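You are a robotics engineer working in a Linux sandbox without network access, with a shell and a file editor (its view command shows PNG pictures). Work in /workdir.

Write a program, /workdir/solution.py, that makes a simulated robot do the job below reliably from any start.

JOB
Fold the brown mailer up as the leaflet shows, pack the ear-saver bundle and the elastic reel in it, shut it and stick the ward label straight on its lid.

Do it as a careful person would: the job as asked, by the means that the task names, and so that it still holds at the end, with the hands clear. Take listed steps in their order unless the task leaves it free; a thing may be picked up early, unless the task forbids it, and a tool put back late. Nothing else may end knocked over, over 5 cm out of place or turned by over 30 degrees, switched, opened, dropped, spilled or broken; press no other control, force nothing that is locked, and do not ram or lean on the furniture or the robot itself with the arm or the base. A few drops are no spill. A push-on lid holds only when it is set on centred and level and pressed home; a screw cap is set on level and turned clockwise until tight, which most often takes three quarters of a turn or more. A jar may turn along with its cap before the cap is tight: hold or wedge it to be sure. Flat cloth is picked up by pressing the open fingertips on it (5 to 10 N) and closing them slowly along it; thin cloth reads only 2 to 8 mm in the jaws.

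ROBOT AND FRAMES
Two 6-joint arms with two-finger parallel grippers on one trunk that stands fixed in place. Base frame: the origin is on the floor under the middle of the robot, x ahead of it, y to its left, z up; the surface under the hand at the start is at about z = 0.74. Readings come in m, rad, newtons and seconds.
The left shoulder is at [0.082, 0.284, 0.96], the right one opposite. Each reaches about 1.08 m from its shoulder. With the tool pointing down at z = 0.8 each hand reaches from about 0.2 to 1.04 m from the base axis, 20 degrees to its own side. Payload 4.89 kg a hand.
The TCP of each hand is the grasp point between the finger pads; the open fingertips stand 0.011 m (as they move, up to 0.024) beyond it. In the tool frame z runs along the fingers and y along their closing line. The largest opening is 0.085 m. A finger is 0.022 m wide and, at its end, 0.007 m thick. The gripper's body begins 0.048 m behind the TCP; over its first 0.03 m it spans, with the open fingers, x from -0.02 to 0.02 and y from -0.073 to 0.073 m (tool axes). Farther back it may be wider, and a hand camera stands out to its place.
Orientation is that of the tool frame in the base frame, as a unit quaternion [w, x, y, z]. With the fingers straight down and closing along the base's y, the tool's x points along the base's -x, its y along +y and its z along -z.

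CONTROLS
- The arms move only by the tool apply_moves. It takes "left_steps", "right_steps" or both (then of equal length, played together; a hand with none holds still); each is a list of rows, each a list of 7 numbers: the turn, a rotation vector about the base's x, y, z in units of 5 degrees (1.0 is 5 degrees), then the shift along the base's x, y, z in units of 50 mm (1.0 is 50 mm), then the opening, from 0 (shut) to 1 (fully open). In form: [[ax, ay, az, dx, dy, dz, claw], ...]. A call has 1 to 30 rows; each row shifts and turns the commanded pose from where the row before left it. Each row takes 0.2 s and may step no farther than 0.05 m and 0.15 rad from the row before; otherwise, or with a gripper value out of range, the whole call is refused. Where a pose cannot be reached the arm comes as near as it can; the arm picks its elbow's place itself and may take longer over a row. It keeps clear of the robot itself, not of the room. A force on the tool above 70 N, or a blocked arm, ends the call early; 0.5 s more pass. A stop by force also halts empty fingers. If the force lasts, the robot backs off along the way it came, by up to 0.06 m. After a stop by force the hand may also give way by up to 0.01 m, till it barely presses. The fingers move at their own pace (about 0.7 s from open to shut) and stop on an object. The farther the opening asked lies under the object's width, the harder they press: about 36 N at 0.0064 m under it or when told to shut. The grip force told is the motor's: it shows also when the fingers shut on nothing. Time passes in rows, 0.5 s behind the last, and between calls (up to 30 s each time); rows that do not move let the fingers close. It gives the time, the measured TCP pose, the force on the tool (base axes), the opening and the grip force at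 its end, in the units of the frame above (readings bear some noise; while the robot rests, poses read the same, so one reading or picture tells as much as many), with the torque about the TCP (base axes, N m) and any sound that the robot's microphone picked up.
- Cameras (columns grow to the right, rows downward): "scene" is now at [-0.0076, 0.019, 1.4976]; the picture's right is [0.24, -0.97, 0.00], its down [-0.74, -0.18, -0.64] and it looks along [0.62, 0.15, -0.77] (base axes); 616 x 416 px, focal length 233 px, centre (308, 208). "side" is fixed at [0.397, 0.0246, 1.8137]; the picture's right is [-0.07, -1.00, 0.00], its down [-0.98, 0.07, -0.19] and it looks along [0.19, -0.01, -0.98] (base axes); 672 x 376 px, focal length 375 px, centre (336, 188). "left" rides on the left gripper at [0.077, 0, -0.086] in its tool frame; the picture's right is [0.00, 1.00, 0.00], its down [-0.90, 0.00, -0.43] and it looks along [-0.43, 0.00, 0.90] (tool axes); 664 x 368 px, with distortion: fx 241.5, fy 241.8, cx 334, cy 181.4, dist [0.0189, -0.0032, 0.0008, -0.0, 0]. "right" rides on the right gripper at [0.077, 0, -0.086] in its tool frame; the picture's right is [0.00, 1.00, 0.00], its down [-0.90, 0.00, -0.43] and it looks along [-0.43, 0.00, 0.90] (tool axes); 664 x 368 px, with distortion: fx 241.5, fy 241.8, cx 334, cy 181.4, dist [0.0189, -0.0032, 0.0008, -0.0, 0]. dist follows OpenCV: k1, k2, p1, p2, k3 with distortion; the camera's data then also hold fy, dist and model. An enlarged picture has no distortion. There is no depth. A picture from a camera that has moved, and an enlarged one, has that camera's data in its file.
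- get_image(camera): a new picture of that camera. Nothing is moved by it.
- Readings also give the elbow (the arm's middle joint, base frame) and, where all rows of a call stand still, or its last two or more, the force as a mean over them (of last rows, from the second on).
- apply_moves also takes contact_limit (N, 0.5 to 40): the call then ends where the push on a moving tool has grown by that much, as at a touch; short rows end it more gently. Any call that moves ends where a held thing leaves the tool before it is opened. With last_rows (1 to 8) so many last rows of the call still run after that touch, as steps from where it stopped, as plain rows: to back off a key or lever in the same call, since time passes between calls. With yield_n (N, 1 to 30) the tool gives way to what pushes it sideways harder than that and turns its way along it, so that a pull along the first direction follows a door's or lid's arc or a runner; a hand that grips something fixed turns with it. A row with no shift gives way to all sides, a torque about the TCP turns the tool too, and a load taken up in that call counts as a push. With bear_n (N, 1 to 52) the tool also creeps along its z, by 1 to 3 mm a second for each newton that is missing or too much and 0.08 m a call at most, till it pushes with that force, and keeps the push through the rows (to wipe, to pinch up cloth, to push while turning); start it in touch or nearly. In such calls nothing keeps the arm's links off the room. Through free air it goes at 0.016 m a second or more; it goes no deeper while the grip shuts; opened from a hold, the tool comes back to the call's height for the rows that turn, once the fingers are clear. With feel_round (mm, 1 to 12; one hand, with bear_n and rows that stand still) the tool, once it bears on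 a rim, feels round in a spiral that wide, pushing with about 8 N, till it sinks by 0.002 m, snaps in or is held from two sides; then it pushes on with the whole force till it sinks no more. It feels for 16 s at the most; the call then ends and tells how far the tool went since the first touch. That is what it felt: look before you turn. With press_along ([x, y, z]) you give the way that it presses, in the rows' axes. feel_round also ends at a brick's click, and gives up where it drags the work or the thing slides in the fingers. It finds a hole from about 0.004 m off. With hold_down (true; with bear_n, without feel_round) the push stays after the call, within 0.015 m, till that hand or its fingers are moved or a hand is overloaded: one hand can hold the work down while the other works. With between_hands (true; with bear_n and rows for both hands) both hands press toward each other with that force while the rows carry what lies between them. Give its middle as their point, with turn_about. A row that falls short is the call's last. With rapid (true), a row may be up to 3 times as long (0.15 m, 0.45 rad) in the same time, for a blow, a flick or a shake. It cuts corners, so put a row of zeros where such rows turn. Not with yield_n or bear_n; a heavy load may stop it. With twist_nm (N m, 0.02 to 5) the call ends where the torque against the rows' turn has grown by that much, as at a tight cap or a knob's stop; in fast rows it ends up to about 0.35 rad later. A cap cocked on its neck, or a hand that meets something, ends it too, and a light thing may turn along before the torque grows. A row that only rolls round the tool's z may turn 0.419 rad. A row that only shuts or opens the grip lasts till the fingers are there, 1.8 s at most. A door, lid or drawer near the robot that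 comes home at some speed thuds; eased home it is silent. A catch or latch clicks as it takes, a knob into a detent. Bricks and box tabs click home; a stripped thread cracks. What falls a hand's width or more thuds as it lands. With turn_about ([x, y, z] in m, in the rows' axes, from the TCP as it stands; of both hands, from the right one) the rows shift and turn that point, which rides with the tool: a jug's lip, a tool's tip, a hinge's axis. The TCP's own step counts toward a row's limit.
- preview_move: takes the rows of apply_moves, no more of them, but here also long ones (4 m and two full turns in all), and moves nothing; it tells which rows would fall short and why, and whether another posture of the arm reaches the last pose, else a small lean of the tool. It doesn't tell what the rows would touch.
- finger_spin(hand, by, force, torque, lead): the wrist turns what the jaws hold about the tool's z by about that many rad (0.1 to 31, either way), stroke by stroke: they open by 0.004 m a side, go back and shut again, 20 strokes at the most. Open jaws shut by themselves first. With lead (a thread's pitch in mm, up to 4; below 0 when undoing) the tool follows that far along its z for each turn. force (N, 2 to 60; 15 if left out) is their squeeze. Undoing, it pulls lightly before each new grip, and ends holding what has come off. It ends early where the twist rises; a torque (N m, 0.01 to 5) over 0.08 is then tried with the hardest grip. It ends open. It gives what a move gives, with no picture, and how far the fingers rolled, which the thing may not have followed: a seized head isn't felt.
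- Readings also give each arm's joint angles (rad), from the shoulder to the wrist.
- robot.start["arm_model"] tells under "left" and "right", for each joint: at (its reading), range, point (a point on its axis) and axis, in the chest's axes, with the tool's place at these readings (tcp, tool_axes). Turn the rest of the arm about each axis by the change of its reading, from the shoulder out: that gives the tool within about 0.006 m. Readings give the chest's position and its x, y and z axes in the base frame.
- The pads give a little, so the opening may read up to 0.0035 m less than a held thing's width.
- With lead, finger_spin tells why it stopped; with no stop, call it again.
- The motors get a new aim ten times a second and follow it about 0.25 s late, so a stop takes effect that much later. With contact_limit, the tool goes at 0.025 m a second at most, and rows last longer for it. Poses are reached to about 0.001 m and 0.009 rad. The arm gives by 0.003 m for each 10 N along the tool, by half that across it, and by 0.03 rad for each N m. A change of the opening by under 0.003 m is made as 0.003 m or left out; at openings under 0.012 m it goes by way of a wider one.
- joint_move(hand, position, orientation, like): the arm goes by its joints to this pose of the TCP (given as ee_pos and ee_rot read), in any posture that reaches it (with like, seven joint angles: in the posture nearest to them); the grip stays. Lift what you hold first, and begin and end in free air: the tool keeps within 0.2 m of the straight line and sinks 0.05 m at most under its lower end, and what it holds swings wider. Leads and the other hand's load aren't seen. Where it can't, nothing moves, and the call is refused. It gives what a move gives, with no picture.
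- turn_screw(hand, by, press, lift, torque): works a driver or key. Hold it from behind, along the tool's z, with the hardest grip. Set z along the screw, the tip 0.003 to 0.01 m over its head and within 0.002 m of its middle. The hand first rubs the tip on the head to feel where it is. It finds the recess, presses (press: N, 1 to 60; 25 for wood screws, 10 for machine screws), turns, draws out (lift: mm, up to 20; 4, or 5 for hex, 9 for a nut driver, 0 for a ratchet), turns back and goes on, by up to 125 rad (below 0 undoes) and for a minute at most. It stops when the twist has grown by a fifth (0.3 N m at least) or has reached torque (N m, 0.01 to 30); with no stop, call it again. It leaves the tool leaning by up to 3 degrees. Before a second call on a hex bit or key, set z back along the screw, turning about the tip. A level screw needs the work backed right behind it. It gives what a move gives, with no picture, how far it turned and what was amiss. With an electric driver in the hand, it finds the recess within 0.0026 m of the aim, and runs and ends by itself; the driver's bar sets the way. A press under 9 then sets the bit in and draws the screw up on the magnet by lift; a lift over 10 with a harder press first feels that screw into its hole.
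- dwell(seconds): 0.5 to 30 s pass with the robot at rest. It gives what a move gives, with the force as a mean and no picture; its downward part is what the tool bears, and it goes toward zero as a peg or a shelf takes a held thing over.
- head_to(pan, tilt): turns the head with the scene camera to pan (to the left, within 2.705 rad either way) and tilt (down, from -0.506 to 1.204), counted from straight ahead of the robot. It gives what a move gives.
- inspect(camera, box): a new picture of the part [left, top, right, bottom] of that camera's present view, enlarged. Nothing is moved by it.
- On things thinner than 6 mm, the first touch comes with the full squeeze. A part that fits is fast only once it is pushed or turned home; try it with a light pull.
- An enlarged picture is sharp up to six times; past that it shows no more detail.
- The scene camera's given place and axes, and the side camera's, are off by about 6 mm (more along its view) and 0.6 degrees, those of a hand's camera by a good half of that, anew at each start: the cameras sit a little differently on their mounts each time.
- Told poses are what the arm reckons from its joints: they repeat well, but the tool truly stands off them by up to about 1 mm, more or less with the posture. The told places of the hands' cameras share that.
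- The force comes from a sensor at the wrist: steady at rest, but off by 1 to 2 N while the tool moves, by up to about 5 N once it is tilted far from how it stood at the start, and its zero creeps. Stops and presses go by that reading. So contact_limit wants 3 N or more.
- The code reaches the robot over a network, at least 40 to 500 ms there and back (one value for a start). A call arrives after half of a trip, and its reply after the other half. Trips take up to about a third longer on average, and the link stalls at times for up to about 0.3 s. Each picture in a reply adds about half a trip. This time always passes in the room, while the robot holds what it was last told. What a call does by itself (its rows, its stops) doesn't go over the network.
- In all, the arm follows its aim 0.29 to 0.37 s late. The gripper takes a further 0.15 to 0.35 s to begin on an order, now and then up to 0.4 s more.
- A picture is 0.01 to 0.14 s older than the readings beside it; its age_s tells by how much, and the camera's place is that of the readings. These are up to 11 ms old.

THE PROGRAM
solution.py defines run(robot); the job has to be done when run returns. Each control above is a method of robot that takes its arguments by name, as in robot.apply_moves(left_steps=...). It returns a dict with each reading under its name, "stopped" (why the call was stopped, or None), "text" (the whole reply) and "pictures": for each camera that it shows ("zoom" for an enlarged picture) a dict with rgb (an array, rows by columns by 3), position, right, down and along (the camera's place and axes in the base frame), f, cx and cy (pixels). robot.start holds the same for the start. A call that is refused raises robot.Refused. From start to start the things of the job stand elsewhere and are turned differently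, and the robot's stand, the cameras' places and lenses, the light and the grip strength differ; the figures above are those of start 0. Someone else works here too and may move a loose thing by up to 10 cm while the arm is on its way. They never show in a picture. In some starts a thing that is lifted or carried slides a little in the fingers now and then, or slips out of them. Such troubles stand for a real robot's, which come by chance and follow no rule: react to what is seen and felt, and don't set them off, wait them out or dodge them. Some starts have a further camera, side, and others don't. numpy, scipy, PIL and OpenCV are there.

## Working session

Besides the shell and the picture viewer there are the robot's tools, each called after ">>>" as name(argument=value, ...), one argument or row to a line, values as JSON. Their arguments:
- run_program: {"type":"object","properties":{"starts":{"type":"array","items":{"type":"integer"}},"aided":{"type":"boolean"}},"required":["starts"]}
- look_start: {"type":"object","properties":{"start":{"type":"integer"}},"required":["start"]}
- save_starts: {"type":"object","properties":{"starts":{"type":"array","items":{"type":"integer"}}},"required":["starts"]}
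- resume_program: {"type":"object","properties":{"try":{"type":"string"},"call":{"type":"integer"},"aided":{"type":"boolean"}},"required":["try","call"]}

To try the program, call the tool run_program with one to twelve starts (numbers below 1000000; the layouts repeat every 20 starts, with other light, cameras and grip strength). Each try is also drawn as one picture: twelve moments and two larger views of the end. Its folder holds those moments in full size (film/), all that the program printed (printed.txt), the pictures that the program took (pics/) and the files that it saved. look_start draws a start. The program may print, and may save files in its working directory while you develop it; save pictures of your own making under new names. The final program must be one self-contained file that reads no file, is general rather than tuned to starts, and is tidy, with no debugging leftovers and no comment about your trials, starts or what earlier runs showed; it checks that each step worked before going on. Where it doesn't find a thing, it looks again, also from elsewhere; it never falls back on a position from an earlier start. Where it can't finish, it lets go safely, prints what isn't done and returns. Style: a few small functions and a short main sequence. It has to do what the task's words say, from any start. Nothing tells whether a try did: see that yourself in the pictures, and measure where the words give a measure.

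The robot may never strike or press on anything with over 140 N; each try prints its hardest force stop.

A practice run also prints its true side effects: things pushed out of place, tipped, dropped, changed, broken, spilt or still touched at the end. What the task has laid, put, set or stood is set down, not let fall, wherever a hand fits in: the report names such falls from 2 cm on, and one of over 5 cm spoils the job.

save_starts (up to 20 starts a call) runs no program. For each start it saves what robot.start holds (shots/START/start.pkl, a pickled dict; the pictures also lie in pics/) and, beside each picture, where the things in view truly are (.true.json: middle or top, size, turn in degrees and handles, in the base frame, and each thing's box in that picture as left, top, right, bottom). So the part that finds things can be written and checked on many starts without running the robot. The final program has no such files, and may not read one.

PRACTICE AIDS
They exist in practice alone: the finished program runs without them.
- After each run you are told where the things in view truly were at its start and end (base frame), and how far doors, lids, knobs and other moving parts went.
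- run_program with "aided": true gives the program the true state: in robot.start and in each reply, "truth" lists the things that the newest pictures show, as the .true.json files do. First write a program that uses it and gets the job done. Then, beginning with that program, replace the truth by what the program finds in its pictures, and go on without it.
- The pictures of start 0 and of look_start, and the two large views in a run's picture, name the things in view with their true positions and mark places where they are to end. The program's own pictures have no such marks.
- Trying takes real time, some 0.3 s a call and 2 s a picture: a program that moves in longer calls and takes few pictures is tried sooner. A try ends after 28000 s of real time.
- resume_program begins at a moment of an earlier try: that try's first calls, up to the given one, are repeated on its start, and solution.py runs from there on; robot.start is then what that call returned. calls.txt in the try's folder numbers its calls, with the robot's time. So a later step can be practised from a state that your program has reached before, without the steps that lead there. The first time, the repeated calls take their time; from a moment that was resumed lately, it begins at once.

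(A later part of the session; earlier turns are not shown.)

```bash
cd /workdir/dev; cat p2_moves.py
```

```text
# ---------------------------------------------------------------- moves: holding and sliding

def watch(hand):
    """Where a hand waits and looks at the mailer."""
    return tip_at((hand * 200, -60, 220), Z, FRONT + 0.8 * hand * X, 85)


def withdraw(arms, *hands):
    arms.fly_both({h: [arms.aim(h).above(110), watch(h)] for h in hands})


def press(arms, hand, point, up, force, camera=FRONT):
    """Presses the shut fingertips down on a point with this force and stays there."""
    pose = touching(point, Z, up, camera)
    arms.fly(hand, [arms.aim(hand).above(100), pose.by(z=70), pose.by(z=8)])
    before = arms.force(hand)
    arms.move(hand, [pose.by(z=-force / 3)], 6)
    felt = arms.force(hand) - before
    arms.move(hand, [arms.aim(hand).by(felt[0] / 3, felt[1] / 3, (felt[2] - force) / 2.6)], 5)


def pinch(arms, hand, pose):
    """Shuts the fingers on a wall and presses it down on the table."""
    arms.move(hand, [pose.by(width=w) for w in (3, 0, 0)])
    arms.move(hand, [pose.by(z=-5.5, width=0)], 4)


def unpinch(arms, hand):
    pose = arms.aim(hand)
    arms.move(hand, [pose.by(z=5, width=26)] * 2)
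    arms.fly(hand, [Pose(pose.p - 70 * pose.R[:, 2], pose.R, 26), watch(hand)])


def riding(arms, poses, way):
    """The ways of hands that ride along with the mailer through these places."""
    way = [arms.frame.place, *way]
    frames = [Frame(*place) for a, b in zip(way, way[1:]) for place in np.linspace(a, b, 8)[1:]]
    return {h: [arms.frame.pose_from_base(f.pose_to_base(pose)) for f in frames] for h, pose in poses.items()}


def slide(arms, hand, way):
    """Slides the mailer through these places by its front wall."""
    pinch_front(arms, hand)
    poses = {hand: arms.aim(hand).by(z=5.5), -hand: arms.aim(-hand)}
    arms.move(hand, [poses[hand]], 5)
    arms.move_both(riding(arms, poses, way))
    arms.frame = Frame(*way[-1])
    unpinch(arms, hand)


Hold = namedtuple('Hold', 'looks entries spots z share')  # share: how much of a stroke the blank follows
HOLDS = [Hold(mirrored([(140, 0)]), mirrored([(152, 128)]), mirrored([(134, 127)]), -0.3, 1)] + [
    Hold(pair, pair, pair, -2, 0.55) for pair in (mirrored([(140, 0)]), [(60, 190), (-60, -70)], [(-60, 190), (60, -70)])]


def at_spots(spots, z, hands, toward_robot, width=0):
    return {h: tip_at((*spot, z), Z, toward_robot + 0.8 * unit([*np.subtract(spot, other), 0]), width)
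            for h, spot, other in zip(hands, spots, spots[::-1])}


def drag(arms, hold, hands, toward_robot, goal):
    """Drags the flat blank toward a goal with two fingertips: in the notches between wings and ears, or, less
    surely, pressed on the card. A stroke that is stopped is just a shorter one."""
    entries, holds = (at_spots(spots, hold.z, hands, toward_robot) for spots in (hold.entries, hold.spots))
    arms.fly_both({h: [entries[h].above(70), entries[h].by(z=12)] for h in NAME})
    arms.move_both({h: [entries[h], holds[h]] for h in NAME}, 6)
    with suppress(Failed):
        arms.move_both(riding(arms, holds, [goal]), 20)
    looks = riding(arms, at_spots(hold.looks, 220, hands, toward_robot, 85), [goal])
    arms.move_both({h: [arms.aim(h).by(*4 * unit(arms.aim(h).p - arms.aim(-h).p))] for h in NAME})
    arms.fly_both({h: [arms.aim(h).by(z=20), arms.aim(h).above(70), looks[h][-1]] for h in NAME})


# ---------------------------------------------------------------- moves: front and back wall

def notch_pose(hand, angle, back, height=-1.5):
    """The shut fingertips in the thumb notch, with floor and front wall tipped up about the back crease."""
    c, s = cos_sin(angle)
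    up = np.array([0, s, c])
    return tip_at((0, 56.5, 1.5) + (178.5 + back) * np.array([0, -c, s]) + (height - 1.5) * up, up, hand * X)


def wedge_up(arms, hand):
    """Jams the fingertips in the thumb notch and lifts it, so that the front edge stays off the table."""
    arms.fly(hand, [notch_pose(hand, 0, 10, 60), notch_pose(hand, 0, 10, 7)])
    before = arms.force(hand)
    arms.move(hand, [notch_pose(hand, 0, back) for back in (10, 9.9, 3, -2)], 4)
    back = -2 - np.clip(10.5 + (arms.force(hand) - before)[1], -6, 10.5) / 3.3
    arms.move(hand, [notch_pose(hand, 0, back)], 4)
    arms.move(hand, [notch_pose(hand, a, back - 1.5 * min(1, a / 20)) for a in range(1, 38, 2)])
    arms.move(hand, [notch_pose(hand, a, back - 1) for a in (30, 23, 16)], 20)
    clear = notch_pose(hand, 16, 15, 0)
    arms.fly(hand, [clear, clear.by(y=-25, z=10)], 20)


def under_front(hand, floor, wall, depth=20, gap=0):
    """One open finger under the front wall, with the floor and the wall at these angles to the table."""
    (cf, sf), (cw, sw), (ct, st) = cos_sin(floor), cos_sin(wall), cos_sin(np.clip(88 - wall, 0, 25))
    up = np.array([0, -st, ct])
    along = 62.8 - depth * (wall > 88)
    point = np.array([hand * 50, 56.5 - 113 * cf - along * cw - 1.5 * sw, 1.5 + 113 * sf + along * sw - 1.5 * cw])
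    point -= up * depth * (wall <= 88) + gap * np.array([0, ct, st])
    return tip_at(point + up * max(0, 2.5 - point[2]) / ct, up, hand * X, 60, FRONT)


def scoop(arms, hand):
    """Slides a finger under the front edge and heaves it up until the back crease gives."""
    def at(inward, z=1.8):
        return tip_at((hand * 50, -119.3 + inward, z), lean(0, -25), hand * X, 60, FRONT)

    arms.fly(hand, [at(-25, 40), at(-9, 10)])
    before = arms.force(hand)
    arms.move(hand, [at(-8), at(0)], 5)
    for inward in (3, 5.5, 8, 11):
        arms.move(hand, [at(inward)], 5)
        push = (before - arms.force(hand))[1]
        if push > 4:
            break
    inward -= push / 2.7
    first, depth, preload = max(1, 0.9 + 0.7 * inward), np.clip(inward / 0.42, 0, 20), 2 * (push > 4)
    arms.move(hand, [under_front(hand, a, a, np.interp(a, (20, 38), (depth, 20)), np.interp(a, (20, 38), (-preload, 0)))
                     for a in (first, first + 2, 13, 20, 29, 38, 48, 58)], 12)
    arms.move(hand, [under_front(hand, a, a) for a in (46, 34, 22, 12)], 30)


def fold_front(arms, hand):
    """Folds the front wall up. The other hand is left pressing the floor."""
    def on_floor(angle, z=0):
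        c, s = cos_sin(angle)
        return tip_at((-hand * 28, 67.5 - 52 * c + 1.5 * s, 5.2 + 52 * s + z), lean(-hand * 20, -5), FRONT)

    def at_wall(angle, gap=0):
        return under_front(hand, 0, angle, np.interp(angle, (50, 80), (20, 15)), gap)

    press(arms, -hand, (-hand * 55, 100, 3), lean(-hand * 22, 5), 32)
    wedge_up(arms, hand)
    scoop(arms, hand)
    arms.fly(-hand, [arms.aim(-hand).above(50), on_floor(50, 10), on_floor(40)])
    arms.move(-hand, [on_floor(a) for a in (30, 20, 12)], 8)
    arms.move_both({-hand: [on_floor(a, z) for a, z in ((9, -1), (6, -3), (3, -6), (0, -9), (0, -13), (0, -17))],
                    hand: [under_front(hand, *a) for a in ((9, 13), (6, 16), (3, 20), (0, 25), (0, 28), (0, 31))]}, 10)
    arms.move(hand, [at_wall(a) for a in (42, 54, 66, 78, 88, 100, 112, 124, 132, 139)], 12)
    clear = at_wall(62, 6)
    arms.fly(hand, [at_wall(a) for a in (124, 108, 92, 78, 62)] + [clear, clear.by(y=-10, z=70)], 20)
    arms.fly(hand, [watch(hand)])


def behind_lid(hand, angle, x=70, outward=45, radius=180, backward=0):
    """The shut fingertips behind back wall and lid, which stand at this angle."""
    c, s = cos_sin(angle)
    gap = 11 * s + 32 * max(c, 0) + 4 * max(-c, 0) + 1.5
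    return tip_at((hand * x, 56.5 + radius * c + gap * s, max(7, 1.5 + radius * s - gap * c)),
                  lean(hand * outward, backward), FRONT)


def fold_back(arms, hand):
    """Lifts the lid from below and holds the back wall far over, so that it springs back to upright."""
    def at(angle):
        return behind_lid(hand, angle, np.interp(angle, (130, 145), (70, 45)), np.interp(angle, (130, 145), (45, 28)),
                          np.interp(angle, (88, 105, 125), (180, 110, 56)), np.interp(angle, (70, 95), (0, 15)))

    press(arms, -hand, (-hand * 195, 0, 3), lean(-hand * 20), 38)
    arms.fly(hand, [arms.aim(hand).above(70), tip_at((hand * 170, 60, 140), lean(hand * 40), FRONT),
                    tip_at((hand * 175, 235, 110), lean(hand * 35), FRONT), behind_lid(hand, 12, 125).by(y=8, z=20)])
    arms.move(hand, [behind_lid(hand, 12, 108).by(y=8), at(12).by(y=8)], 15)
    arms.move(hand, [at(a) for a in (22, 35, 45, 60, 75, 88, 105, 125, 135, 145, 156, 166)], 25)
    arms.wait(18)
    arms.fly(hand, [at(a) for a in (145, 130, 115, 100, 88)] + [behind_lid(hand, 84, 130, backward=10)], 40)
    arms.fly(hand, [tip_at((hand * 215, 70, 190), lean(hand * 35), FRONT), watch(hand)])
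    withdraw(arms, -hand)


# ---------------------------------------------------------------- moves: side walls

def pinch_front(arms, hand):
    """Gathers the leaning front wall upright between the fingers and holds it."""
    def at(y, z, width):
        return tip_at((hand * 45, y, z), lean(hand * 14), hand * X, width)

    arms.fly(hand, [at(-78, 30, 85).by(hand * 20, 0, 75), at(-78, 30, 85)])
    arms.move(hand, [at(-72, 30, 74), at(-66, 31, 60), at(-61, 32, 46), at(-58, 33, 32), at(-56.5, 34, 18)])
    pinch(arms, hand, at(-56.5, 34, 0))


def fold_ear(arms, hand, end):
    """Sweeps the ear at the front (-1) or back (1) into the box, far enough that it stays in."""
    def at(angle, gap=1.5):
        c, s = cos_sin(angle)
        up = (hand * 0.75, -end * 0.2 * max(0, angle - 60) / 95, 0.66)
        return touching((hand * (100 + 32 * c), end * (56.5 - 32 * s), 16), np.array([hand * s, end * c, 0]), up, gap=gap)

    start, clear = at(0, 17.5), at(90, 13.5)
    last = [start] if end < 0 else [start.by(hand * 32, 40, 8), start.by(-hand * 14, 38)]
    arms.fly(hand, [start.by(hand * 46, -end * 60, 25), start.by(hand * 46, 0, 15)] + last)
    arms.move(hand, [at(a) for a in (0, 10, 20, 32, 45, 60, 75, 90, 105, 119, 133, 147, 160)], 12)
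    arms.fly(hand, [at(130), at(105), clear, clear.by(hand * 35, 0, 40)], 25)


def fold_ears(arms, hand):
    arms.fly(hand, [tip_at((hand * 200, -60, 120), lean(hand * 45), FRONT)])
    fold_ear(arms, hand, -1)
    fold_ear(arms, hand, 1)
    withdraw(arms, hand)


def raise_side(arms, hand, lift):
    """Gets under the side flap while the holding hand lifts the box, and stands the flap up."""
    def at(angle):
        c, s = cos_sin(angle)
        radius, gap = np.interp(angle, (0, 45), (118, 112)), np.interp(angle, (0, 30, 60, 90), (16, 16, 8, 7))
        return tip_at((hand * (103.3 + radius * c + gap * s), np.interp(angle, (10, 60), (-20, 0)),
                       max(5, 1.5 + radius * s - gap * c)), lean(hand * np.interp(angle, (20, 60), (42, 30))), FRONT)

    holding = arms.aim(-hand)
    arms.move_both({hand: [at(0).by(hand * 29, 0, 55), at(0).by(hand * 28)], -hand: [holding.by(z=lift)]}, 25)
    arms.move(hand, [at(0)], 10)
    arms.move_both({hand: [at(10), at(18)], -hand: [holding]}, 12)
    arms.move(hand, [at(a) for a in (30, 45, 60, 75, 90)], 22)


def roll_side(arms, hand):
    """Rolls the inner wall over the ears, the outer crease first, and levers its tabs into their slots. Ends
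    astride the wall."""
    def inner(x, z, width=0, outward=0):
        return tip_at((hand * x, 0, z), lean(hand * outward), FRONT, width, -hand * X)

    def near_crease(angle):
        outward = np.interp(angle, (20, 85), (32, 0))
        (c, s), (co, so) = cos_sin(angle), cos_sin(outward)
        return inner(102.3 - 23 * s + 1.5 * c + 7 * co, 64 + 23 * c + 1.5 * s - 7 * so, 0, outward)

    def lever(tilt, width, z=0):
        up = lean(-hand * tilt)
        return tip_at((hand * 104.9, 0, 46 + z) - 34 * up, up, FRONT, width, hand * X)

    def astride(z, width):
        return tip_at((hand * 100, 0, z), Z, FRONT, width)

    arms.move(hand, [near_crease(a) for a in (-5, 5, 15, 30, 45, 60, 75, 88)] + [inner(75, 66), inner(66, 65, 0, -8)], 10)
    arms.move(hand, [inner(66, 66, width, -8) for width in (12, 24, 36, 48, 60, 66)] + [inner(66, 65, 66, 16)])
    arms.move(hand, [inner(66, 64, width, 16) for width in (58, 50, 42, 42)] + [inner(65, 54, 42, 8), inner(65, 46, 41)], 6)
    arms.move(hand, [inner(x, z, 106 - x) for x, z in ((66, 42), (68, 38), (71, 33), (75, 27), (80, 21), (84, 17))])
    before = arms.clicks
    for width, z in ((11, 0), (13, -2), (9, -1)):
        arms.move(hand, [lever(0, 17, z + 2), lever(0, width, z + 1), lever(0, width, z)])
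        for tilts in ((3, 6, 9), (11, 13), (15, 17), (19, 21)):
            arms.move(hand, [lever(tilt, width, z) for tilt in tilts])
            if arms.clicks >= before + 2:
                break
        arms.move(hand, [lever(0.7 * tilts[-1], 16, 2), lever(0.35 * tilts[-1], 20, 4), lever(0, 22, 4)])
        if arms.clicks >= before + 2:
            break
    arms.move(hand, [lever(0, 24, 14), astride(40, 30), astride(80, 30)])
    arms.move(hand, [astride(76, 0).by(-hand * 5)] * 2)
    arms.move(hand, [astride(56, 0).by(-hand * 5)], 5)
    arms.move(hand, [astride(76, 0).by(-hand * 5), astride(76, 30), astride(76, 30)])


def pinch_side(arms, hand):
    """Holds the box by a finished side wall."""
    pose = tip_at((hand * 100, 0, 25), Z, FRONT, 30)
    arms.move(hand, [pose.above(76), pose], 20)
    pinch(arms, hand, pose)


# ---------------------------------------------------------------- moves: packing

GRIPS = {'bundle': (26, 54, 10), 'reel': (54, 80, 6)}  # width, opening and height of the fingertips
SQUEEZE = 13
PACKED = {'bundle': (0, -25, 0), 'reel': (0, 19, 0)}
PLAY = {'bundle': (8, 12, 10), 'reel': (45, 25, 90)}  # how far an item may lie from its place in the box


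def grip_pose(item, place):
    """The open fingers round an item that lies at this place of the frame, with the camera along its x."""
    width, opening, height = GRIPS[item]
    return tip_at((*place[:2], height), Z, (*cos_sin(place[2]), 0), width).by(width=opening)


def packing_pose(item, hand, place):
    """The fingers shut on an item that lies at this place in the box, with the hand clear of the lid."""
    width, _, height = GRIPS[item]
    camera = turn(Z, wrap(place[2], 180)) @ X * hand if item == 'bundle' else FRONT
    up = lean(0, np.interp(place[1], (-25, 19, 45), (6, -12, -22)))
    return tip_at((*place[:2], height + 4), up, camera, width).by(width=width - SQUEEZE)


def take_in_box(arms, hand, item, place):
    """Takes hold of an item that lies out of place in the box, and lifts it a little."""
    pose = packing_pose(item, hand, place)
    astride = pose.by(width=pose.width + SQUEEZE + 18)
    arms.fly(hand, [astride.by(hand * 120, -30, 130), astride.by(y=-12, z=86), astride.by(z=30)])
    arms.move(hand, [astride], 5, contact_limit=6)
    pose = arms.aim(hand).by(width=pose.width)
    arms.move(hand, [pose] * 3 + [pose.by(z=22)], 15)


def set_down(arms, hand, pose):
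    """Lowers what the hand holds till it touches, and lets go of it."""
    arms.fly(hand, [pose.by(z=22)], 25)
    arms.move(hand, [pose.by(z=-3)], 5, contact_limit=4)
    pose = arms.aim(hand).by(width=pose.width + SQUEEZE + 10)
    arms.move(hand, [pose] * 2)
    arms.fly(hand, [pose.by(*-95 * pose.R[:, 2])])


# ---------------------------------------------------------------- moves: the lid

def hold_front(arms, hand):
    def at(z):
        return tip_at((0, -56.5, z), lean(hand * 14), hand * X, 22)

    arms.fly(hand, [at(150).by(hand * 30, -20), at(85), at(36)])
    pinch(arms, hand, at(36))


def pinch_wing(arms, hand):
    """Sweeps a wing of the upright lid forward, and pinches it flat against the lid."""
    def finger(x, y, width=0):
        return tip_at((hand * (x + 6.3), y, 121), lean(hand * 55), hand * X, width, FRONT)

    def sweep(angle, gap=0):
        c, s = cos_sin(angle)
        return finger(92 + 38 * c + 1.5 * s, 63 - 38 * s + 1.5 * c + gap)

    arms.fly(hand, [sweep(0).by(hand * 70, -60, 60), sweep(0).by(hand * 55, 22, 15), sweep(0, 20)])
    arms.move(hand, [sweep(a) for a in (0, 12, 25, 38, 52, 66, 80)], 10)
    arms.move(hand, [finger(100, 26, width) for width in (12, 24, 36, 46, 46)])
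    arms.move(hand, [finger(*a) for a in ((92, 26, 46), (85, 27, 43), (78, 28, 40), (72, 31, 35), (67, 35, 28), (63, 40, 21),
                                          (61, 46, 14), (60, 50, 9), (60, 53, 4), (60, 54, 2), (60, 54, 2))])


def leave_wing(arms, hand):
    pose = arms.aim(hand)
    arms.move(hand, [pose.by(y=8 - width / 2, width=width) for width in (16, 30, 44)]
              + [pose.by(hand * 20, -16, 8, 48), pose.by(hand * 45, -16, 20, 48)])
    arms.fly(hand, [pose.by(hand * 100, -40, 55, 48), watch(hand)])


def fold_wings(arms, hand):
    """Folds both wings. The other hand is left holding the lid upright by its wing."""
    hold_front(arms, -hand)
    pinch_wing(arms, hand)
    unpinch(arms, -hand)
    pinch_wing(arms, -hand)
    arms.wait(3)
    leave_wing(arms, hand)


def over_tuck(hand, lid, tuck, slack=0):
    """The fingers astride the crease between lid and tuck flap, with the lid tipped forward by this angle."""
    (cl, sl), (ct, st), tilt = cos_sin(lid), cos_sin(lid + tuck), np.interp(lid, (20, 66), (0, 15))
    corner = np.array([0, 56.5 - 109.5 * sl, 63 + 109.5 * cl])
    finger = corner + 36 * np.array([0, -st, ct]) + 1.5 * np.array([0, ct, st])
    width = ((corner - finger) @ (0, cl, sl) + 1.5) / cos_sin(lid - tilt)[0]
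    return tip_at(finger, lean(hand * 8, -tilt), hand * X, width + slack, FRONT)


def fold_tuck(arms, hand):
    """Folds the tuck flap and keeps it folded, while the other hand lets go of the lid."""
    def finger(y, z, width=0):
        return tip_at((0, y, z), lean(hand * 8), hand * X, width, FRONT)

    def sweep(angle, gap=0):
        c, s = cos_sin(angle)
        return finger(63 - 40 * s + 1.5 * c + gap, 174 + 40 * c + 1.5 * s)

    arms.fly(hand, [tip_at((hand * 150, 0, 270), lean(hand * 20), hand * X), sweep(0, 20).by(z=50), sweep(0, 20)])
    arms.move(hand, [sweep(a) for a in (0, 12, 25, 38, 52, 66, 78)], 10)
    arms.move(hand, [finger(23, 184, width) for width in (12, 24, 36, 48, 48)])
    arms.move(hand, [over_tuck(hand, *a) for a in ((0, 88, 10), (0, 98, 7), (1, 106, 4), (3, 112, 0))], 6)
    leave_wing(arms, -hand)


def shut_lid(arms, hand):
    """Guides the tuck flap in behind the front wall, and pushes the lid down with the rear finger."""
    press(arms, -hand, (-hand * 109, 5, 63.5), lean(-hand * 14), 19, -hand * X)
    arms.move(hand, [over_tuck(hand, a, np.interp(a, (0, 50), (112, 117))) for a in (8, 16, 24, 32, 40, 48, 55, 61, 66)], 10)
    pose = arms.aim(hand)
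    rear = pose.tip + pose.R[:, 1] * np.sign(pose.R[1, 1]) * pose.width / 2
    arms.move(hand, [tip_at(rear - sink * Z, lean(hand * 8, -tilt), hand * X, width, Y) for sink, tilt, width in
                     ((0, 12, 60), (1, 8, 66), (2, 4, 72), (4, 0, 78), (8, 0, 80), (12, 0, 80), (16, 0, 80), (20, 0, 80))])
    arms.fly(hand, [arms.aim(hand).above(100)])


def press_lid_home(arms, hand):
    press(arms, hand, (0, -38, 63), lean(hand * 8), 8, hand * X)
    arms.wait(3)
    withdraw(arms, LEFT, RIGHT)


# ---------------------------------------------------------------- moves: the label

def on_label(side, pitch, width=0):
    """The fingers on the label's free corner at this side, seen from the label's middle."""
    c, s = cos_sin(pitch)
    return tip_at((side * 27, -11.5 - 9 * c, 9 * s), (0, -c, s), side * X, width)


def before_feeder(side):
    return tip_at((0, -108, 190), lean(0, -15), side * X, 70)


def peel_label(arms, hand, side, pitch):
    """Pinches the label's overhanging corner, with the fingers at this pitch, and peels it off the feeder."""
    def at(angle, width=0):
        return on_label(side, angle, width).by(*LABEL_ON_FEEDER)

    astride = at(pitch, 24).by(z=2.3 - 0.22 * pitch)
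    arms.fly(hand, [astride.by(0, -35, 35), astride.by(y=-28)])
    arms.move(hand, [astride], 8)
    arms.move(hand, [at(pitch, width) for width in (12, 0, 0, 0)])
    arms.move(hand, [at(45), at(60)] + [at(60).by(-0.4 * side * k, 0.3 * k, k) for k in (6, 15, 25, 35, 50, 65, 80)], 4)
    arms.move(hand, [at(30).by(-27 * side, -20, 100)], 10)


def over_lid(side, height):
    return on_label(side, 30).by(*LABEL_ON_LID + (0, 0.1 * height, 1 + height))


def over_label(hand):
    """Where a hand looks down on the label's place."""
    return tip_at(LABEL_ON_LID + (hand * 60, 10, 115), lean(hand * 12), -hand * X, 85)


def lay_label(arms, hand, side, off=(0, 0, 0)):
    """Lays the label on the lid, allowing for how far it is off (x, y, turn) in the fingers. The other hand
    presses it there while the fingers open and leave."""
    def at(height):
        pose, back = over_lid(side, height), turn(Z, -off[2])
        return Pose(LABEL_ON_LID + back @ (pose.p - LABEL_ON_LID - (*off[:2], 0)), back @ pose.R, 0)

    arms.fly(hand, [at(55)])
    arms.move(hand, [at(height) for height in (40, 22, 12, 5, 0)], 5)
    press(arms, -hand, LABEL_ON_LID + (-side * 8, 14, 0), lean(-hand * 20), 14, hand * X)
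    pose = arms.aim(hand)
    upward = pose.R[:, 1] * np.sign(pose.R[2, 1])
    arms.move(hand, [pose.by(*upward * width / 2, width) for width in (8, 16, 16)])
    arms.move(hand, [arms.aim(hand).by(0, -30, 8)], 5)
    arms.fly(hand, [arms.aim(hand).by(hand * 60, -30, 70), watch(hand)])


def press_label(arms, hand):
    """Presses the label down all over."""
    for x, y in ((-25, 23), (0, 23), (25, 23), (25, 0), (0, 0), (-25, 0), (-25, -23), (0, -23), (25, -23)):
        pose = tip_at(LABEL_ON_LID + (x, y, 0), Z, -hand * X)
        arms.move(hand, [arms.aim(hand).above(74), pose.by(z=10), pose.by(z=3), pose.by(z=-4), pose.by(z=-4)], 15)
    arms.fly(hand, [arms.aim(hand).above(110), over_label(hand)])


# ---------------------------------------------------------------- moves: whole stages

def calibration_poses():
    return [{h: tip_at((h * x, y, z), Z, FRONT + h * outward * X, 85) for h in NAME}
            for x, y, z, outward in ((190, 40, 270, -0.5), (150, 0, 150, 5), (200, -60, 220, 0.8))]


def wall_moves(arms, hand):
    for poses in calibration_poses():
        arms.fly_both({h: [pose] for h, pose in poses.items()})
    fold_front(arms, hand)
    fold_back(arms, -hand)


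def side_moves(arms, first):
    pinch_front(arms, -first)
    for hand in (first, -first):
        fold_ears(arms, hand)
        raise_side(arms, hand, 45 if hand == first else 30)
        roll_side(arms, hand)
        if hand == first:
            pinch_side(arms, hand)
            unpinch(arms, -hand)


def closing_moves(arms, option):
    hand, (label_hand, side, _), packer = option
    for item in ITEMS:
        take_in_box(arms, packer, item, PACKED[item])
    withdraw(arms, packer)
    fold_wings(arms, hand)
    fold_tuck(arms, hand)
    shut_lid(arms, hand)
    press_lid_home(arms, hand)
    arms.fly_both({label_hand: [over_lid(side, 55)], -label_hand: [over_label(-label_hand)]})
    lay_label(arms, label_hand, side)
    press_label(arms, -label_hand)
```

```bash
cd /workdir/dev; cat p1_view.py
```

```text
# ---------------------------------------------------------------- pictures

class View:
    """A picture from a hand's camera: where it was taken from and how card-like, blue or dark each pixel is."""

    def __init__(self, picture, hand, mount_error=np.zeros(6)):
        self.hand = hand
        self.K = np.array([[picture['f'], 0, picture['cx'] - 0.5],
                           [0, picture.get('fy', picture['f']), picture['cy'] - 0.5], [0, 0, 1]])
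        left, _, right = np.linalg.svd([picture['right'], picture['down'], picture['along']])
        self.told_axes, self.told_position = left @ right, np.array(picture['position']) * 1000
        self.correct(mount_error)
        rgb = cv2.undistort(picture['rgb'], self.K, np.array(picture.get('dist', np.zeros(5)), float))
        rgb = cv2.GaussianBlur(rgb.astype('f'), (0, 0), 0.7)
        darkest = rgb.min(2)
        self.rgb = rgb / np.median(rgb[darkest >= np.percentile(darkest, 88)], axis=0)
        red, green, blue = np.moveaxis(self.rgb, 2, 0)
        self.light = self.rgb.mean(2)
        self.brown = np.clip((red - blue) / (red + blue + 0.06) / 0.26, 0, 1.3)
        self.blue = np.clip(((blue - red) / (red + blue + 0.1) - 0.05) / 0.19, 0, 1) * (blue > 0.8 * green)
        self.dark = np.clip((0.67 - self.rgb.max(2)) / 0.22, 0, 1)
        self.pale = np.clip(self.light, 0, 1) * np.clip(1.2 - self.brown, 0, 1)
        self.clear = np.ones_like(self.light)
        self.clear[:3] = self.clear[-3:] = self.clear[:, :3] = self.clear[:, -3:] = 0

    def hide_fingers(self, pose):
        """Leaves out the pixels that the camera's own gripper covers."""
        half, reach = pose.width / 2, finger_reach(pose.width)
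        finger = (13, half - 2, reach + 2), (13, half + 11, reach + 2), (15, half + 23, reach - 42), (15, half - 2, reach - 42)
        links = finger[2], finger[3], (21, half + 34, reach - 46), (21, 76, -62), (21, 8, -58)
        for part in (finger, links, ((21, 0, -47), (21, 40, -47), (24, 40, -70), (24, 0, -70))):
            for side in NAME:
                corners = np.array([(x * i, y * side, z) for x, y, z in part for i in (-1, 1)])
                cv2.fillConvexPoly(self.clear, cv2.convexHull(self.project(pose.p + corners @ pose.R.T).astype('i')), 0)

    def hide_balls(self, balls, radii):
        for ball, radius in zip(balls, radii):
            if (ball - self.position) @ self.axes[2] > radius:
                outline = self.project(ball + 1.35 * radius * unit(np.argwhere(np.ones((4, 4, 4))) - 1.5))
                cv2.fillConvexPoly(self.clear, cv2.convexHull(outline.astype('i')), 0)

    def correct(self, mount_error):
        """Allows for the camera's shift and turn on its mount."""
        self.position = self.told_position + mount_error[:3] @ self.told_axes
        self.axes = Rotation.from_rotvec(mount_error[3:], degrees=True).as_matrix() @ self.told_axes

    def project(self, points):
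        seen = (points - self.position) @ self.axes.T @ self.K.T
        return np.clip(seen[..., :2] / np.maximum(seen[..., 2:], 1), -9000, 9000)

    def sample(self, image, points):
        """An image of this view's size, read at a grid of points in the room."""
        return read(image, self.project(points))

    def silhouette(self, solids, zoom=1):
        mask = np.zeros(np.multiply(self.light.shape, zoom), 'u1')
        for solid in solids:
            corners = ((self.project(solid) + 0.5) * zoom - 0.5) * 8
            cv2.fillConvexPoly(mask, cv2.convexHull(corners.round().astype('i')), 1, shift=3)
        return mask


def read(image, pixels):
    pixels = pixels.astype('f')
    return cv2.remap(image.astype('f', copy=False), pixels[..., 0], pixels[..., 1], cv2.INTER_LINEAR)


# ---------------------------------------------------------------- shapes

def prism(outline, bottom, top):
    return np.array([(x, y, z) for z in (bottom, top) for x, y in outline], float)


def block(x0, x1, y0, y1, bottom, top):
    return prism([(x0, y0), (x1, y0), (x1, y1), (x0, y1)], bottom, top)


def disc(radius, bottom, top):
    return prism(radius * np.transpose(cos_sin(np.arange(0, 360, 15))), bottom, top)


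def mirrored(half):
    return half + [(-x, y) for x, y in half[::-1]]


def mailer_panels():
    """For each panel: the panel it hangs on, its direction and distance from the middle, and its outline."""
    panels = {'floor': (None, Y, 0, mirrored([(103.3, -56.5), (103.3, 56.5)])),
              'front': ('floor', -Y, 56.5, mirrored([(100, -56.5), (100, -118.5)])),
              'back': ('floor', Y, 56.5, mirrored([(100, 56.5), (100, 119.5)])),
              'lid': ('back', Y, 119.5, mirrored([(92, 119.5), (92, 228)])),
              'tuck': ('lid', Y, 228, mirrored([(86.5, 228), (86.5, 265), (82, 278), (68, 284)]))}
    ear = [(100, 57.5), (147, 57.5), (151, 65), (151, 100), (126, 114.5), (100, 116)]
    sides = {'front ear': ('front', 100, [(x, -y) for x, y in ear]),
             'back ear': ('back', 100, ear),
             'wing': ('lid', 92, [(92, 121), (105, 124), (121, 135), (144, 166), (144, 203), (92, 220)]),
             'outer wall': ('floor', 103.3, [(103.3, -57), (166.3, -57), (166.3, 57), (103.3, 57)]),
             'wall top': ('outer wall', 166.3, [(166.3, -53.5), (173.2, -53.5), (173.2, 53.5), (166.3, 53.5)]),
             'inner wall': ('wall top', 173.2, [(173.2, -53.5), (233, -50.5), (233, 50.5), (173.2, 53.5)])}
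    for name, (parent, hinge, outline) in sides.items():
        for side in NAME:
            panels[name, side] = (parent if parent in panels else (parent, side), side * X, hinge,
                                  [(side * x, y) for x, y in outline])
    return panels


PANELS = mailer_panels()
Thing = namedtuple('Thing', 'colour solids marks level yaws least_score')
LABEL_HINGE = np.array([0, -11.5, 0])
LABEL_TAB, LABEL_BODY = block(-38, 38, -35, -11.5, 0, 0.3), block(-38, 38, -11.5, 35, 0, 0.3)
FLOOR, SHUT_BOX = block(-100, 100, -45, 56, 0, 0), block(-105, 105, -58, 58, 0, 66)
LABEL_ON_LID = np.array([18, 0, 64])
BLUE_ENDS = [block(-70, -20, -13, 13, 0, 19), block(20, 70, -13, 13, 0, 19)]
FEEDER_TOP = [block(-56, -40, -56, 55, 74, 75), block(40, 56, -56, 55, 74, 75), block(-56, 56, -10, 55, 74, 75)]
LABEL_ON_FEEDER = np.array([0, -47.5, 75.5])
THINGS = {'bundle': Thing('blue', BLUE_ENDS, BLUE_ENDS, 10, range(0, 180, 10), 0.75),
          'reel': Thing('dark', [disc(27, 0, 19)], [disc(27, 0, 19)], 10, [0], 1.1),
          'feeder': Thing('dark', [block(-60, 60, -59, 59, 0, 75)], FEEDER_TOP, 75, range(0, 360, 6), 0.9)}
ITEMS, MAILER = ('bundle', 'reel'), ('box', 'lid')
LID = ('lid', 'tuck', ('wing', LEFT), ('wing', RIGHT))


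def mailer(folds):
    """The mailer's panels as solids, with its creases folded by these angles."""
    placed, solids = {None: (np.eye(3), np.zeros(3))}, []
    for name, (parent, outward, distance, outline) in PANELS.items():
        R, shift = placed[parent]
        hinge = outward * distance + 1.5 * Z
        fold = turn(np.cross(outward, Z), folds.get(name, 0))
        placed[name] = R @ fold, shift + R @ (hinge - fold @ hinge)
        solids.append(prism(outline, 0, 3) @ placed[name][0].T + placed[name][1])
    return solids


BLANK = Thing('brown', mailer({}), mailer({}), 0, range(0, 360, 4), 0.9)


def edge_samples(solids, spacing=7):
    """Points along the edges of prisms, as corner numbers and how far between them each lies."""
    samples, first = [], 0
    for solid in solids:
        n = len(solid) // 2
        for a, b in [(k + i, k + (i + 1) % n) for k in (0, n) for i in range(n)] + [(i, i + n) for i in range(n)]:
            count = int(np.linalg.norm(solid[a] - solid[b]) / spacing + 0.4)
            samples += [(first + a, first + b, (i + 0.5) / count) for i in range(count)]
        first += len(solid)
    a, b, part = np.transpose(samples)
    return a.astype(int), b.astype(int), part[:, None]


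def along_edges(solids, samples):
    corners = np.vstack(solids)
    return corners[samples[0]] * (1 - samples[2]) + corners[samples[1]] * samples[2]


# ---------------------------------------------------------------- finding things

def round_kernel(radius):
    return cv2.getStructuringElement(cv2.MORPH_ELLIPSE, (2 * radius + 1,) * 2)


def level_grid(middle, radius, cell, z):
    steps = np.arange(-radius, radius + cell / 2, cell)
    xs, ys = np.meshgrid(middle[0] + steps, middle[1] + steps)
    return np.stack([xs, ys, np.full_like(xs, z, float)], -1)


def footprint(solids, grid):
    mask = np.zeros(grid.shape[:2], 'u1')
    for solid in solids:
        cells = (solid[:, :2] - grid[0, 0, :2]) / (grid[0, 1, 0] - grid[0, 0, 0])
        cv2.fillConvexPoly(mask, cv2.convexHull((cells * 8).round().astype('i')), 1, shift=3)
    return mask


def search(views, colour, solids, grid, yaws, allowed=1):
    """Where a shape stands out in this colour on the grid's level: a list of (contrast, x, y, yaw)."""
    cell = grid[0, 1, 0] - grid[0, 0, 0]
    seen = sum(v.sample(v.clear, grid) for v in views)
    shade = (sum(v.sample(np.minimum(getattr(v, colour), 1) * v.clear, grid) for v in views) + 0.004) / (seen + 0.01)
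    size = np.linalg.norm(np.vstack(solids)[:, :2], axis=1).max()
    rim = int(np.ceil(np.clip(size / 5, 10, 25) / cell))
    patch = level_grid((0, 0), (np.ceil(size / cell) + rim + 1) * cell, cell, 0)
    scores = []
    for yaw in yaws:
        turned = [solid @ turn(Z, yaw).T for solid in solids]
        inside = footprint(turned, patch)
        around = cv2.dilate(inside, round_kernel(rim)) - inside + 3 * (footprint([np.vstack(turned)], patch) - inside)
        scores.append(cv2.filter2D(shade, -1, inside / inside.sum() - around / around.sum()))
    contrast, best_yaw = np.max(scores, axis=0) * allowed, np.take(yaws, np.argmax(scores, axis=0))
    peaks = (contrast == ndimage.maximum_filter(contrast, int(40 / cell))) & (contrast > 0.36)
    return sorted(zip(contrast[peaks], *grid[peaks].T[:2], best_yaw[peaks]), reverse=True)[:20]


def match_edges(view, colour, solids, samples, reach):
    """Looks across a shape's outline for the step in colour. Returns which samples found it, where, the
    outline's normals there and how many samples were in sight."""
    pixels = view.project(along_edges(solids, samples))
    corners = view.project(np.vstack(solids))
    normals = unit((corners[samples[1]] - corners[samples[0]])[:, ::-1] * (1, -1) + 1e-9)
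    mask = view.silhouette(solids, 2)
    sides = read(mask, (pixels[:, None] + normals[:, None] * np.array([[-1], [1]]) + 0.5) * 2 - 0.5)
    normals *= np.sign(sides[:, :1] - sides[:, 1:])
    offsets = np.arange(-reach - 3, reach + 3.1, 0.5)
    lines = pixels[:, None] + normals[:, None] * offsets[:, None]
    in_sight = (np.abs(sides[:, 0] - sides[:, 1]) > 0.7) & (read(view.clear, lines).min(1) > 0.9)
    profile = read(getattr(view, colour), lines)
    step = profile[:, :-8] - profile[:, 8:]
    peak = np.argmax(step[:, 2:-2] * (1 - 0.3 * np.abs(offsets[6:-6]) / reach), axis=1) + 6
    rows, near = np.arange(len(peak))[:, None], peak[:, None] + np.arange(-5, 6)
    slope = np.maximum(0, profile[rows, near - 1] - profile[rows, near + 1]) ** 2 + 1e-9
    found = pixels + normals * ((slope * offsets[near]).sum(1) / slope.sum(1))[:, None]
    good = in_sight & (step[rows[:, 0], peak - 4] > 0.3)
    return good, found[good], normals[good], in_sight.sum()


def fit(views, colour, shape, guess, doubt, reaches=(10, 5, 3)):
    """Fits the numbers of shape(numbers), a list of solids, to its outlines in the views. doubt tells how far
    each may be from its guess. Returns the numbers and the share of the outline that agrees."""
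    numbers = guess = np.array(guess, float)
    samples = edge_samples(shape(guess))
    for reach in reaches:
        solids = shape(numbers)
        matches = [match_edges(view, colour, solids, samples, reach) for view in views]

        def misses(trial):
            points = along_edges(shape(trial), samples)
            return np.concatenate([((view.project(points[good]) - found) * normals).sum(1)
                                   for view, (good, found, normals, _) in zip(views, matches)])

        def costs(trial):
            miss = misses(trial) / (reach / 4)
            return np.r_[np.sign(miss) * np.sqrt(np.log1p(miss ** 2)), (trial - guess) / doubt]

        numbers = optimize.least_squares(costs, numbers, x_scale=doubt, max_nfev=15).x
    return numbers, (np.abs(misses(numbers)) < 1.5).sum() / (sum(m[3] for m in matches) + 10)


def sweep(views, colour, shape, guess, spans):
    """Moves each number in turn, within its span, to where the shape covers most of the colour."""
    weights = [(np.minimum(getattr(view, colour), 1) - 0.5) * view.clear for view in views]

    def cover(numbers):
        solids = shape(numbers)
        return sum((view.silhouette(solids) * weight).sum() for view, weight in zip(views, weights))

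    numbers = np.array(guess, float)
    for scale in (1, 0.5, 0.15):
        for change in np.diag(spans)[np.nonzero(spans)] * scale:
            trials = [(cover(numbers + change * t) - 25 * abs(t), t) for t in np.linspace(-1, 1, 11)]
            numbers = numbers + change * max(trials)[1]
    return numbers


def locate(views, thing, grid, allowed=1):
    """The place on the table that fits a thing best, or None."""
    found = []
    for contrast, *guess in search(views, thing.colour, thing.marks, grid, thing.yaws, allowed):
        place, agreement = fit(views, thing.colour, lambda n: standing(thing.solids, n), guess, (12, 12, 25), (10, 8, 6, 4, 3))
        found.append((contrast + agreement, *place))
    return np.array(max(found)[1:]) if found and max(found)[0] > thing.least_score else None


def reel_in_box(view, frame):
    """The place of the reel in the box's shade, told by its pale core in a black ring, or None."""
    grid = frame.to_base(level_grid((0, 0), 110, 1, 22))
    radius = np.linalg.norm(level_grid((0, 0), 22, 1, 0), axis=-1)
    match = cv2.matchTemplate(view.sample(np.log(view.rgb[..., 0] + 0.03), grid), (radius < 11.5).astype('f'),
                              cv2.TM_CCOEFF_NORMED, mask=((radius > 9) & (radius < 22)).astype('f'))
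    grid = grid[22:-22, 22:-22]
    match = np.nan_to_num(match, posinf=0) * view.sample(view.clear, grid)
    return np.array([*grid.reshape(-1, 3)[match.argmax(), :2], frame.yaw]) if match.max() > 0.55 else None


def label_shape(frame, middle, pitch, numbers):
    """The label's tab and body. The tab is pitched about its hinge, and the body droops from it."""
    x, y, skew, droop, roll = numbers
    parts = LABEL_TAB, (LABEL_BODY - LABEL_HINGE) @ turn(X, droop) + LABEL_HINGE
    parts = [part @ turn(Z, -skew) + (x, y, 0) - LABEL_HINGE for part in parts]
    return [frame.to_base(part @ turn(Y, roll) @ turn(X, pitch) + LABEL_HINGE + middle) for part in parts]


def fit_label(views, frame, middle, pitch=0):
    """How far the label's middle is from this point of the frame (x, y) and how far it is turned, or None."""
    doubt = (6, 6, 8, 0.5 + pitch / 3, 0.5 + pitch / 10)
    guesses = [(0, 0, 0, droop * pitch, 0) for droop in (0.25, 0.7)]
    guesses += [(x, y, skew, 0.25 * pitch, 0) for x in (-10, 10) for y in (-10, 10) for skew in (-18, 0, 18)]
    fits = [fit(views, 'pale', lambda n: label_shape(frame, middle, pitch, n), guess, doubt, (14, 8, 5, 3)) for guess in guesses]
    numbers, agreement = max(fits, key=lambda result: result[1])
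    return numbers[:3] if agreement > 0.4 else None


def facing_label(views, place):
    """The feeder's place, turned by quarters till its front is the side with the white label."""
    def darkness(turned):
        patch = Frame(*turned).to_base(level_grid((0, -34), 20, 2, LABEL_ON_FEEDER[2]))
        return sum(view.sample(view.dark * view.clear, patch).sum() for view in views)

    return min((place + (0, 0, angle) for angle in (0, 90, 180, -90)), key=darkness)


def standing(solids, place, z=0):
    return [Frame(*place[:3]).to_base(solid + z * Z) for solid in solids]
```

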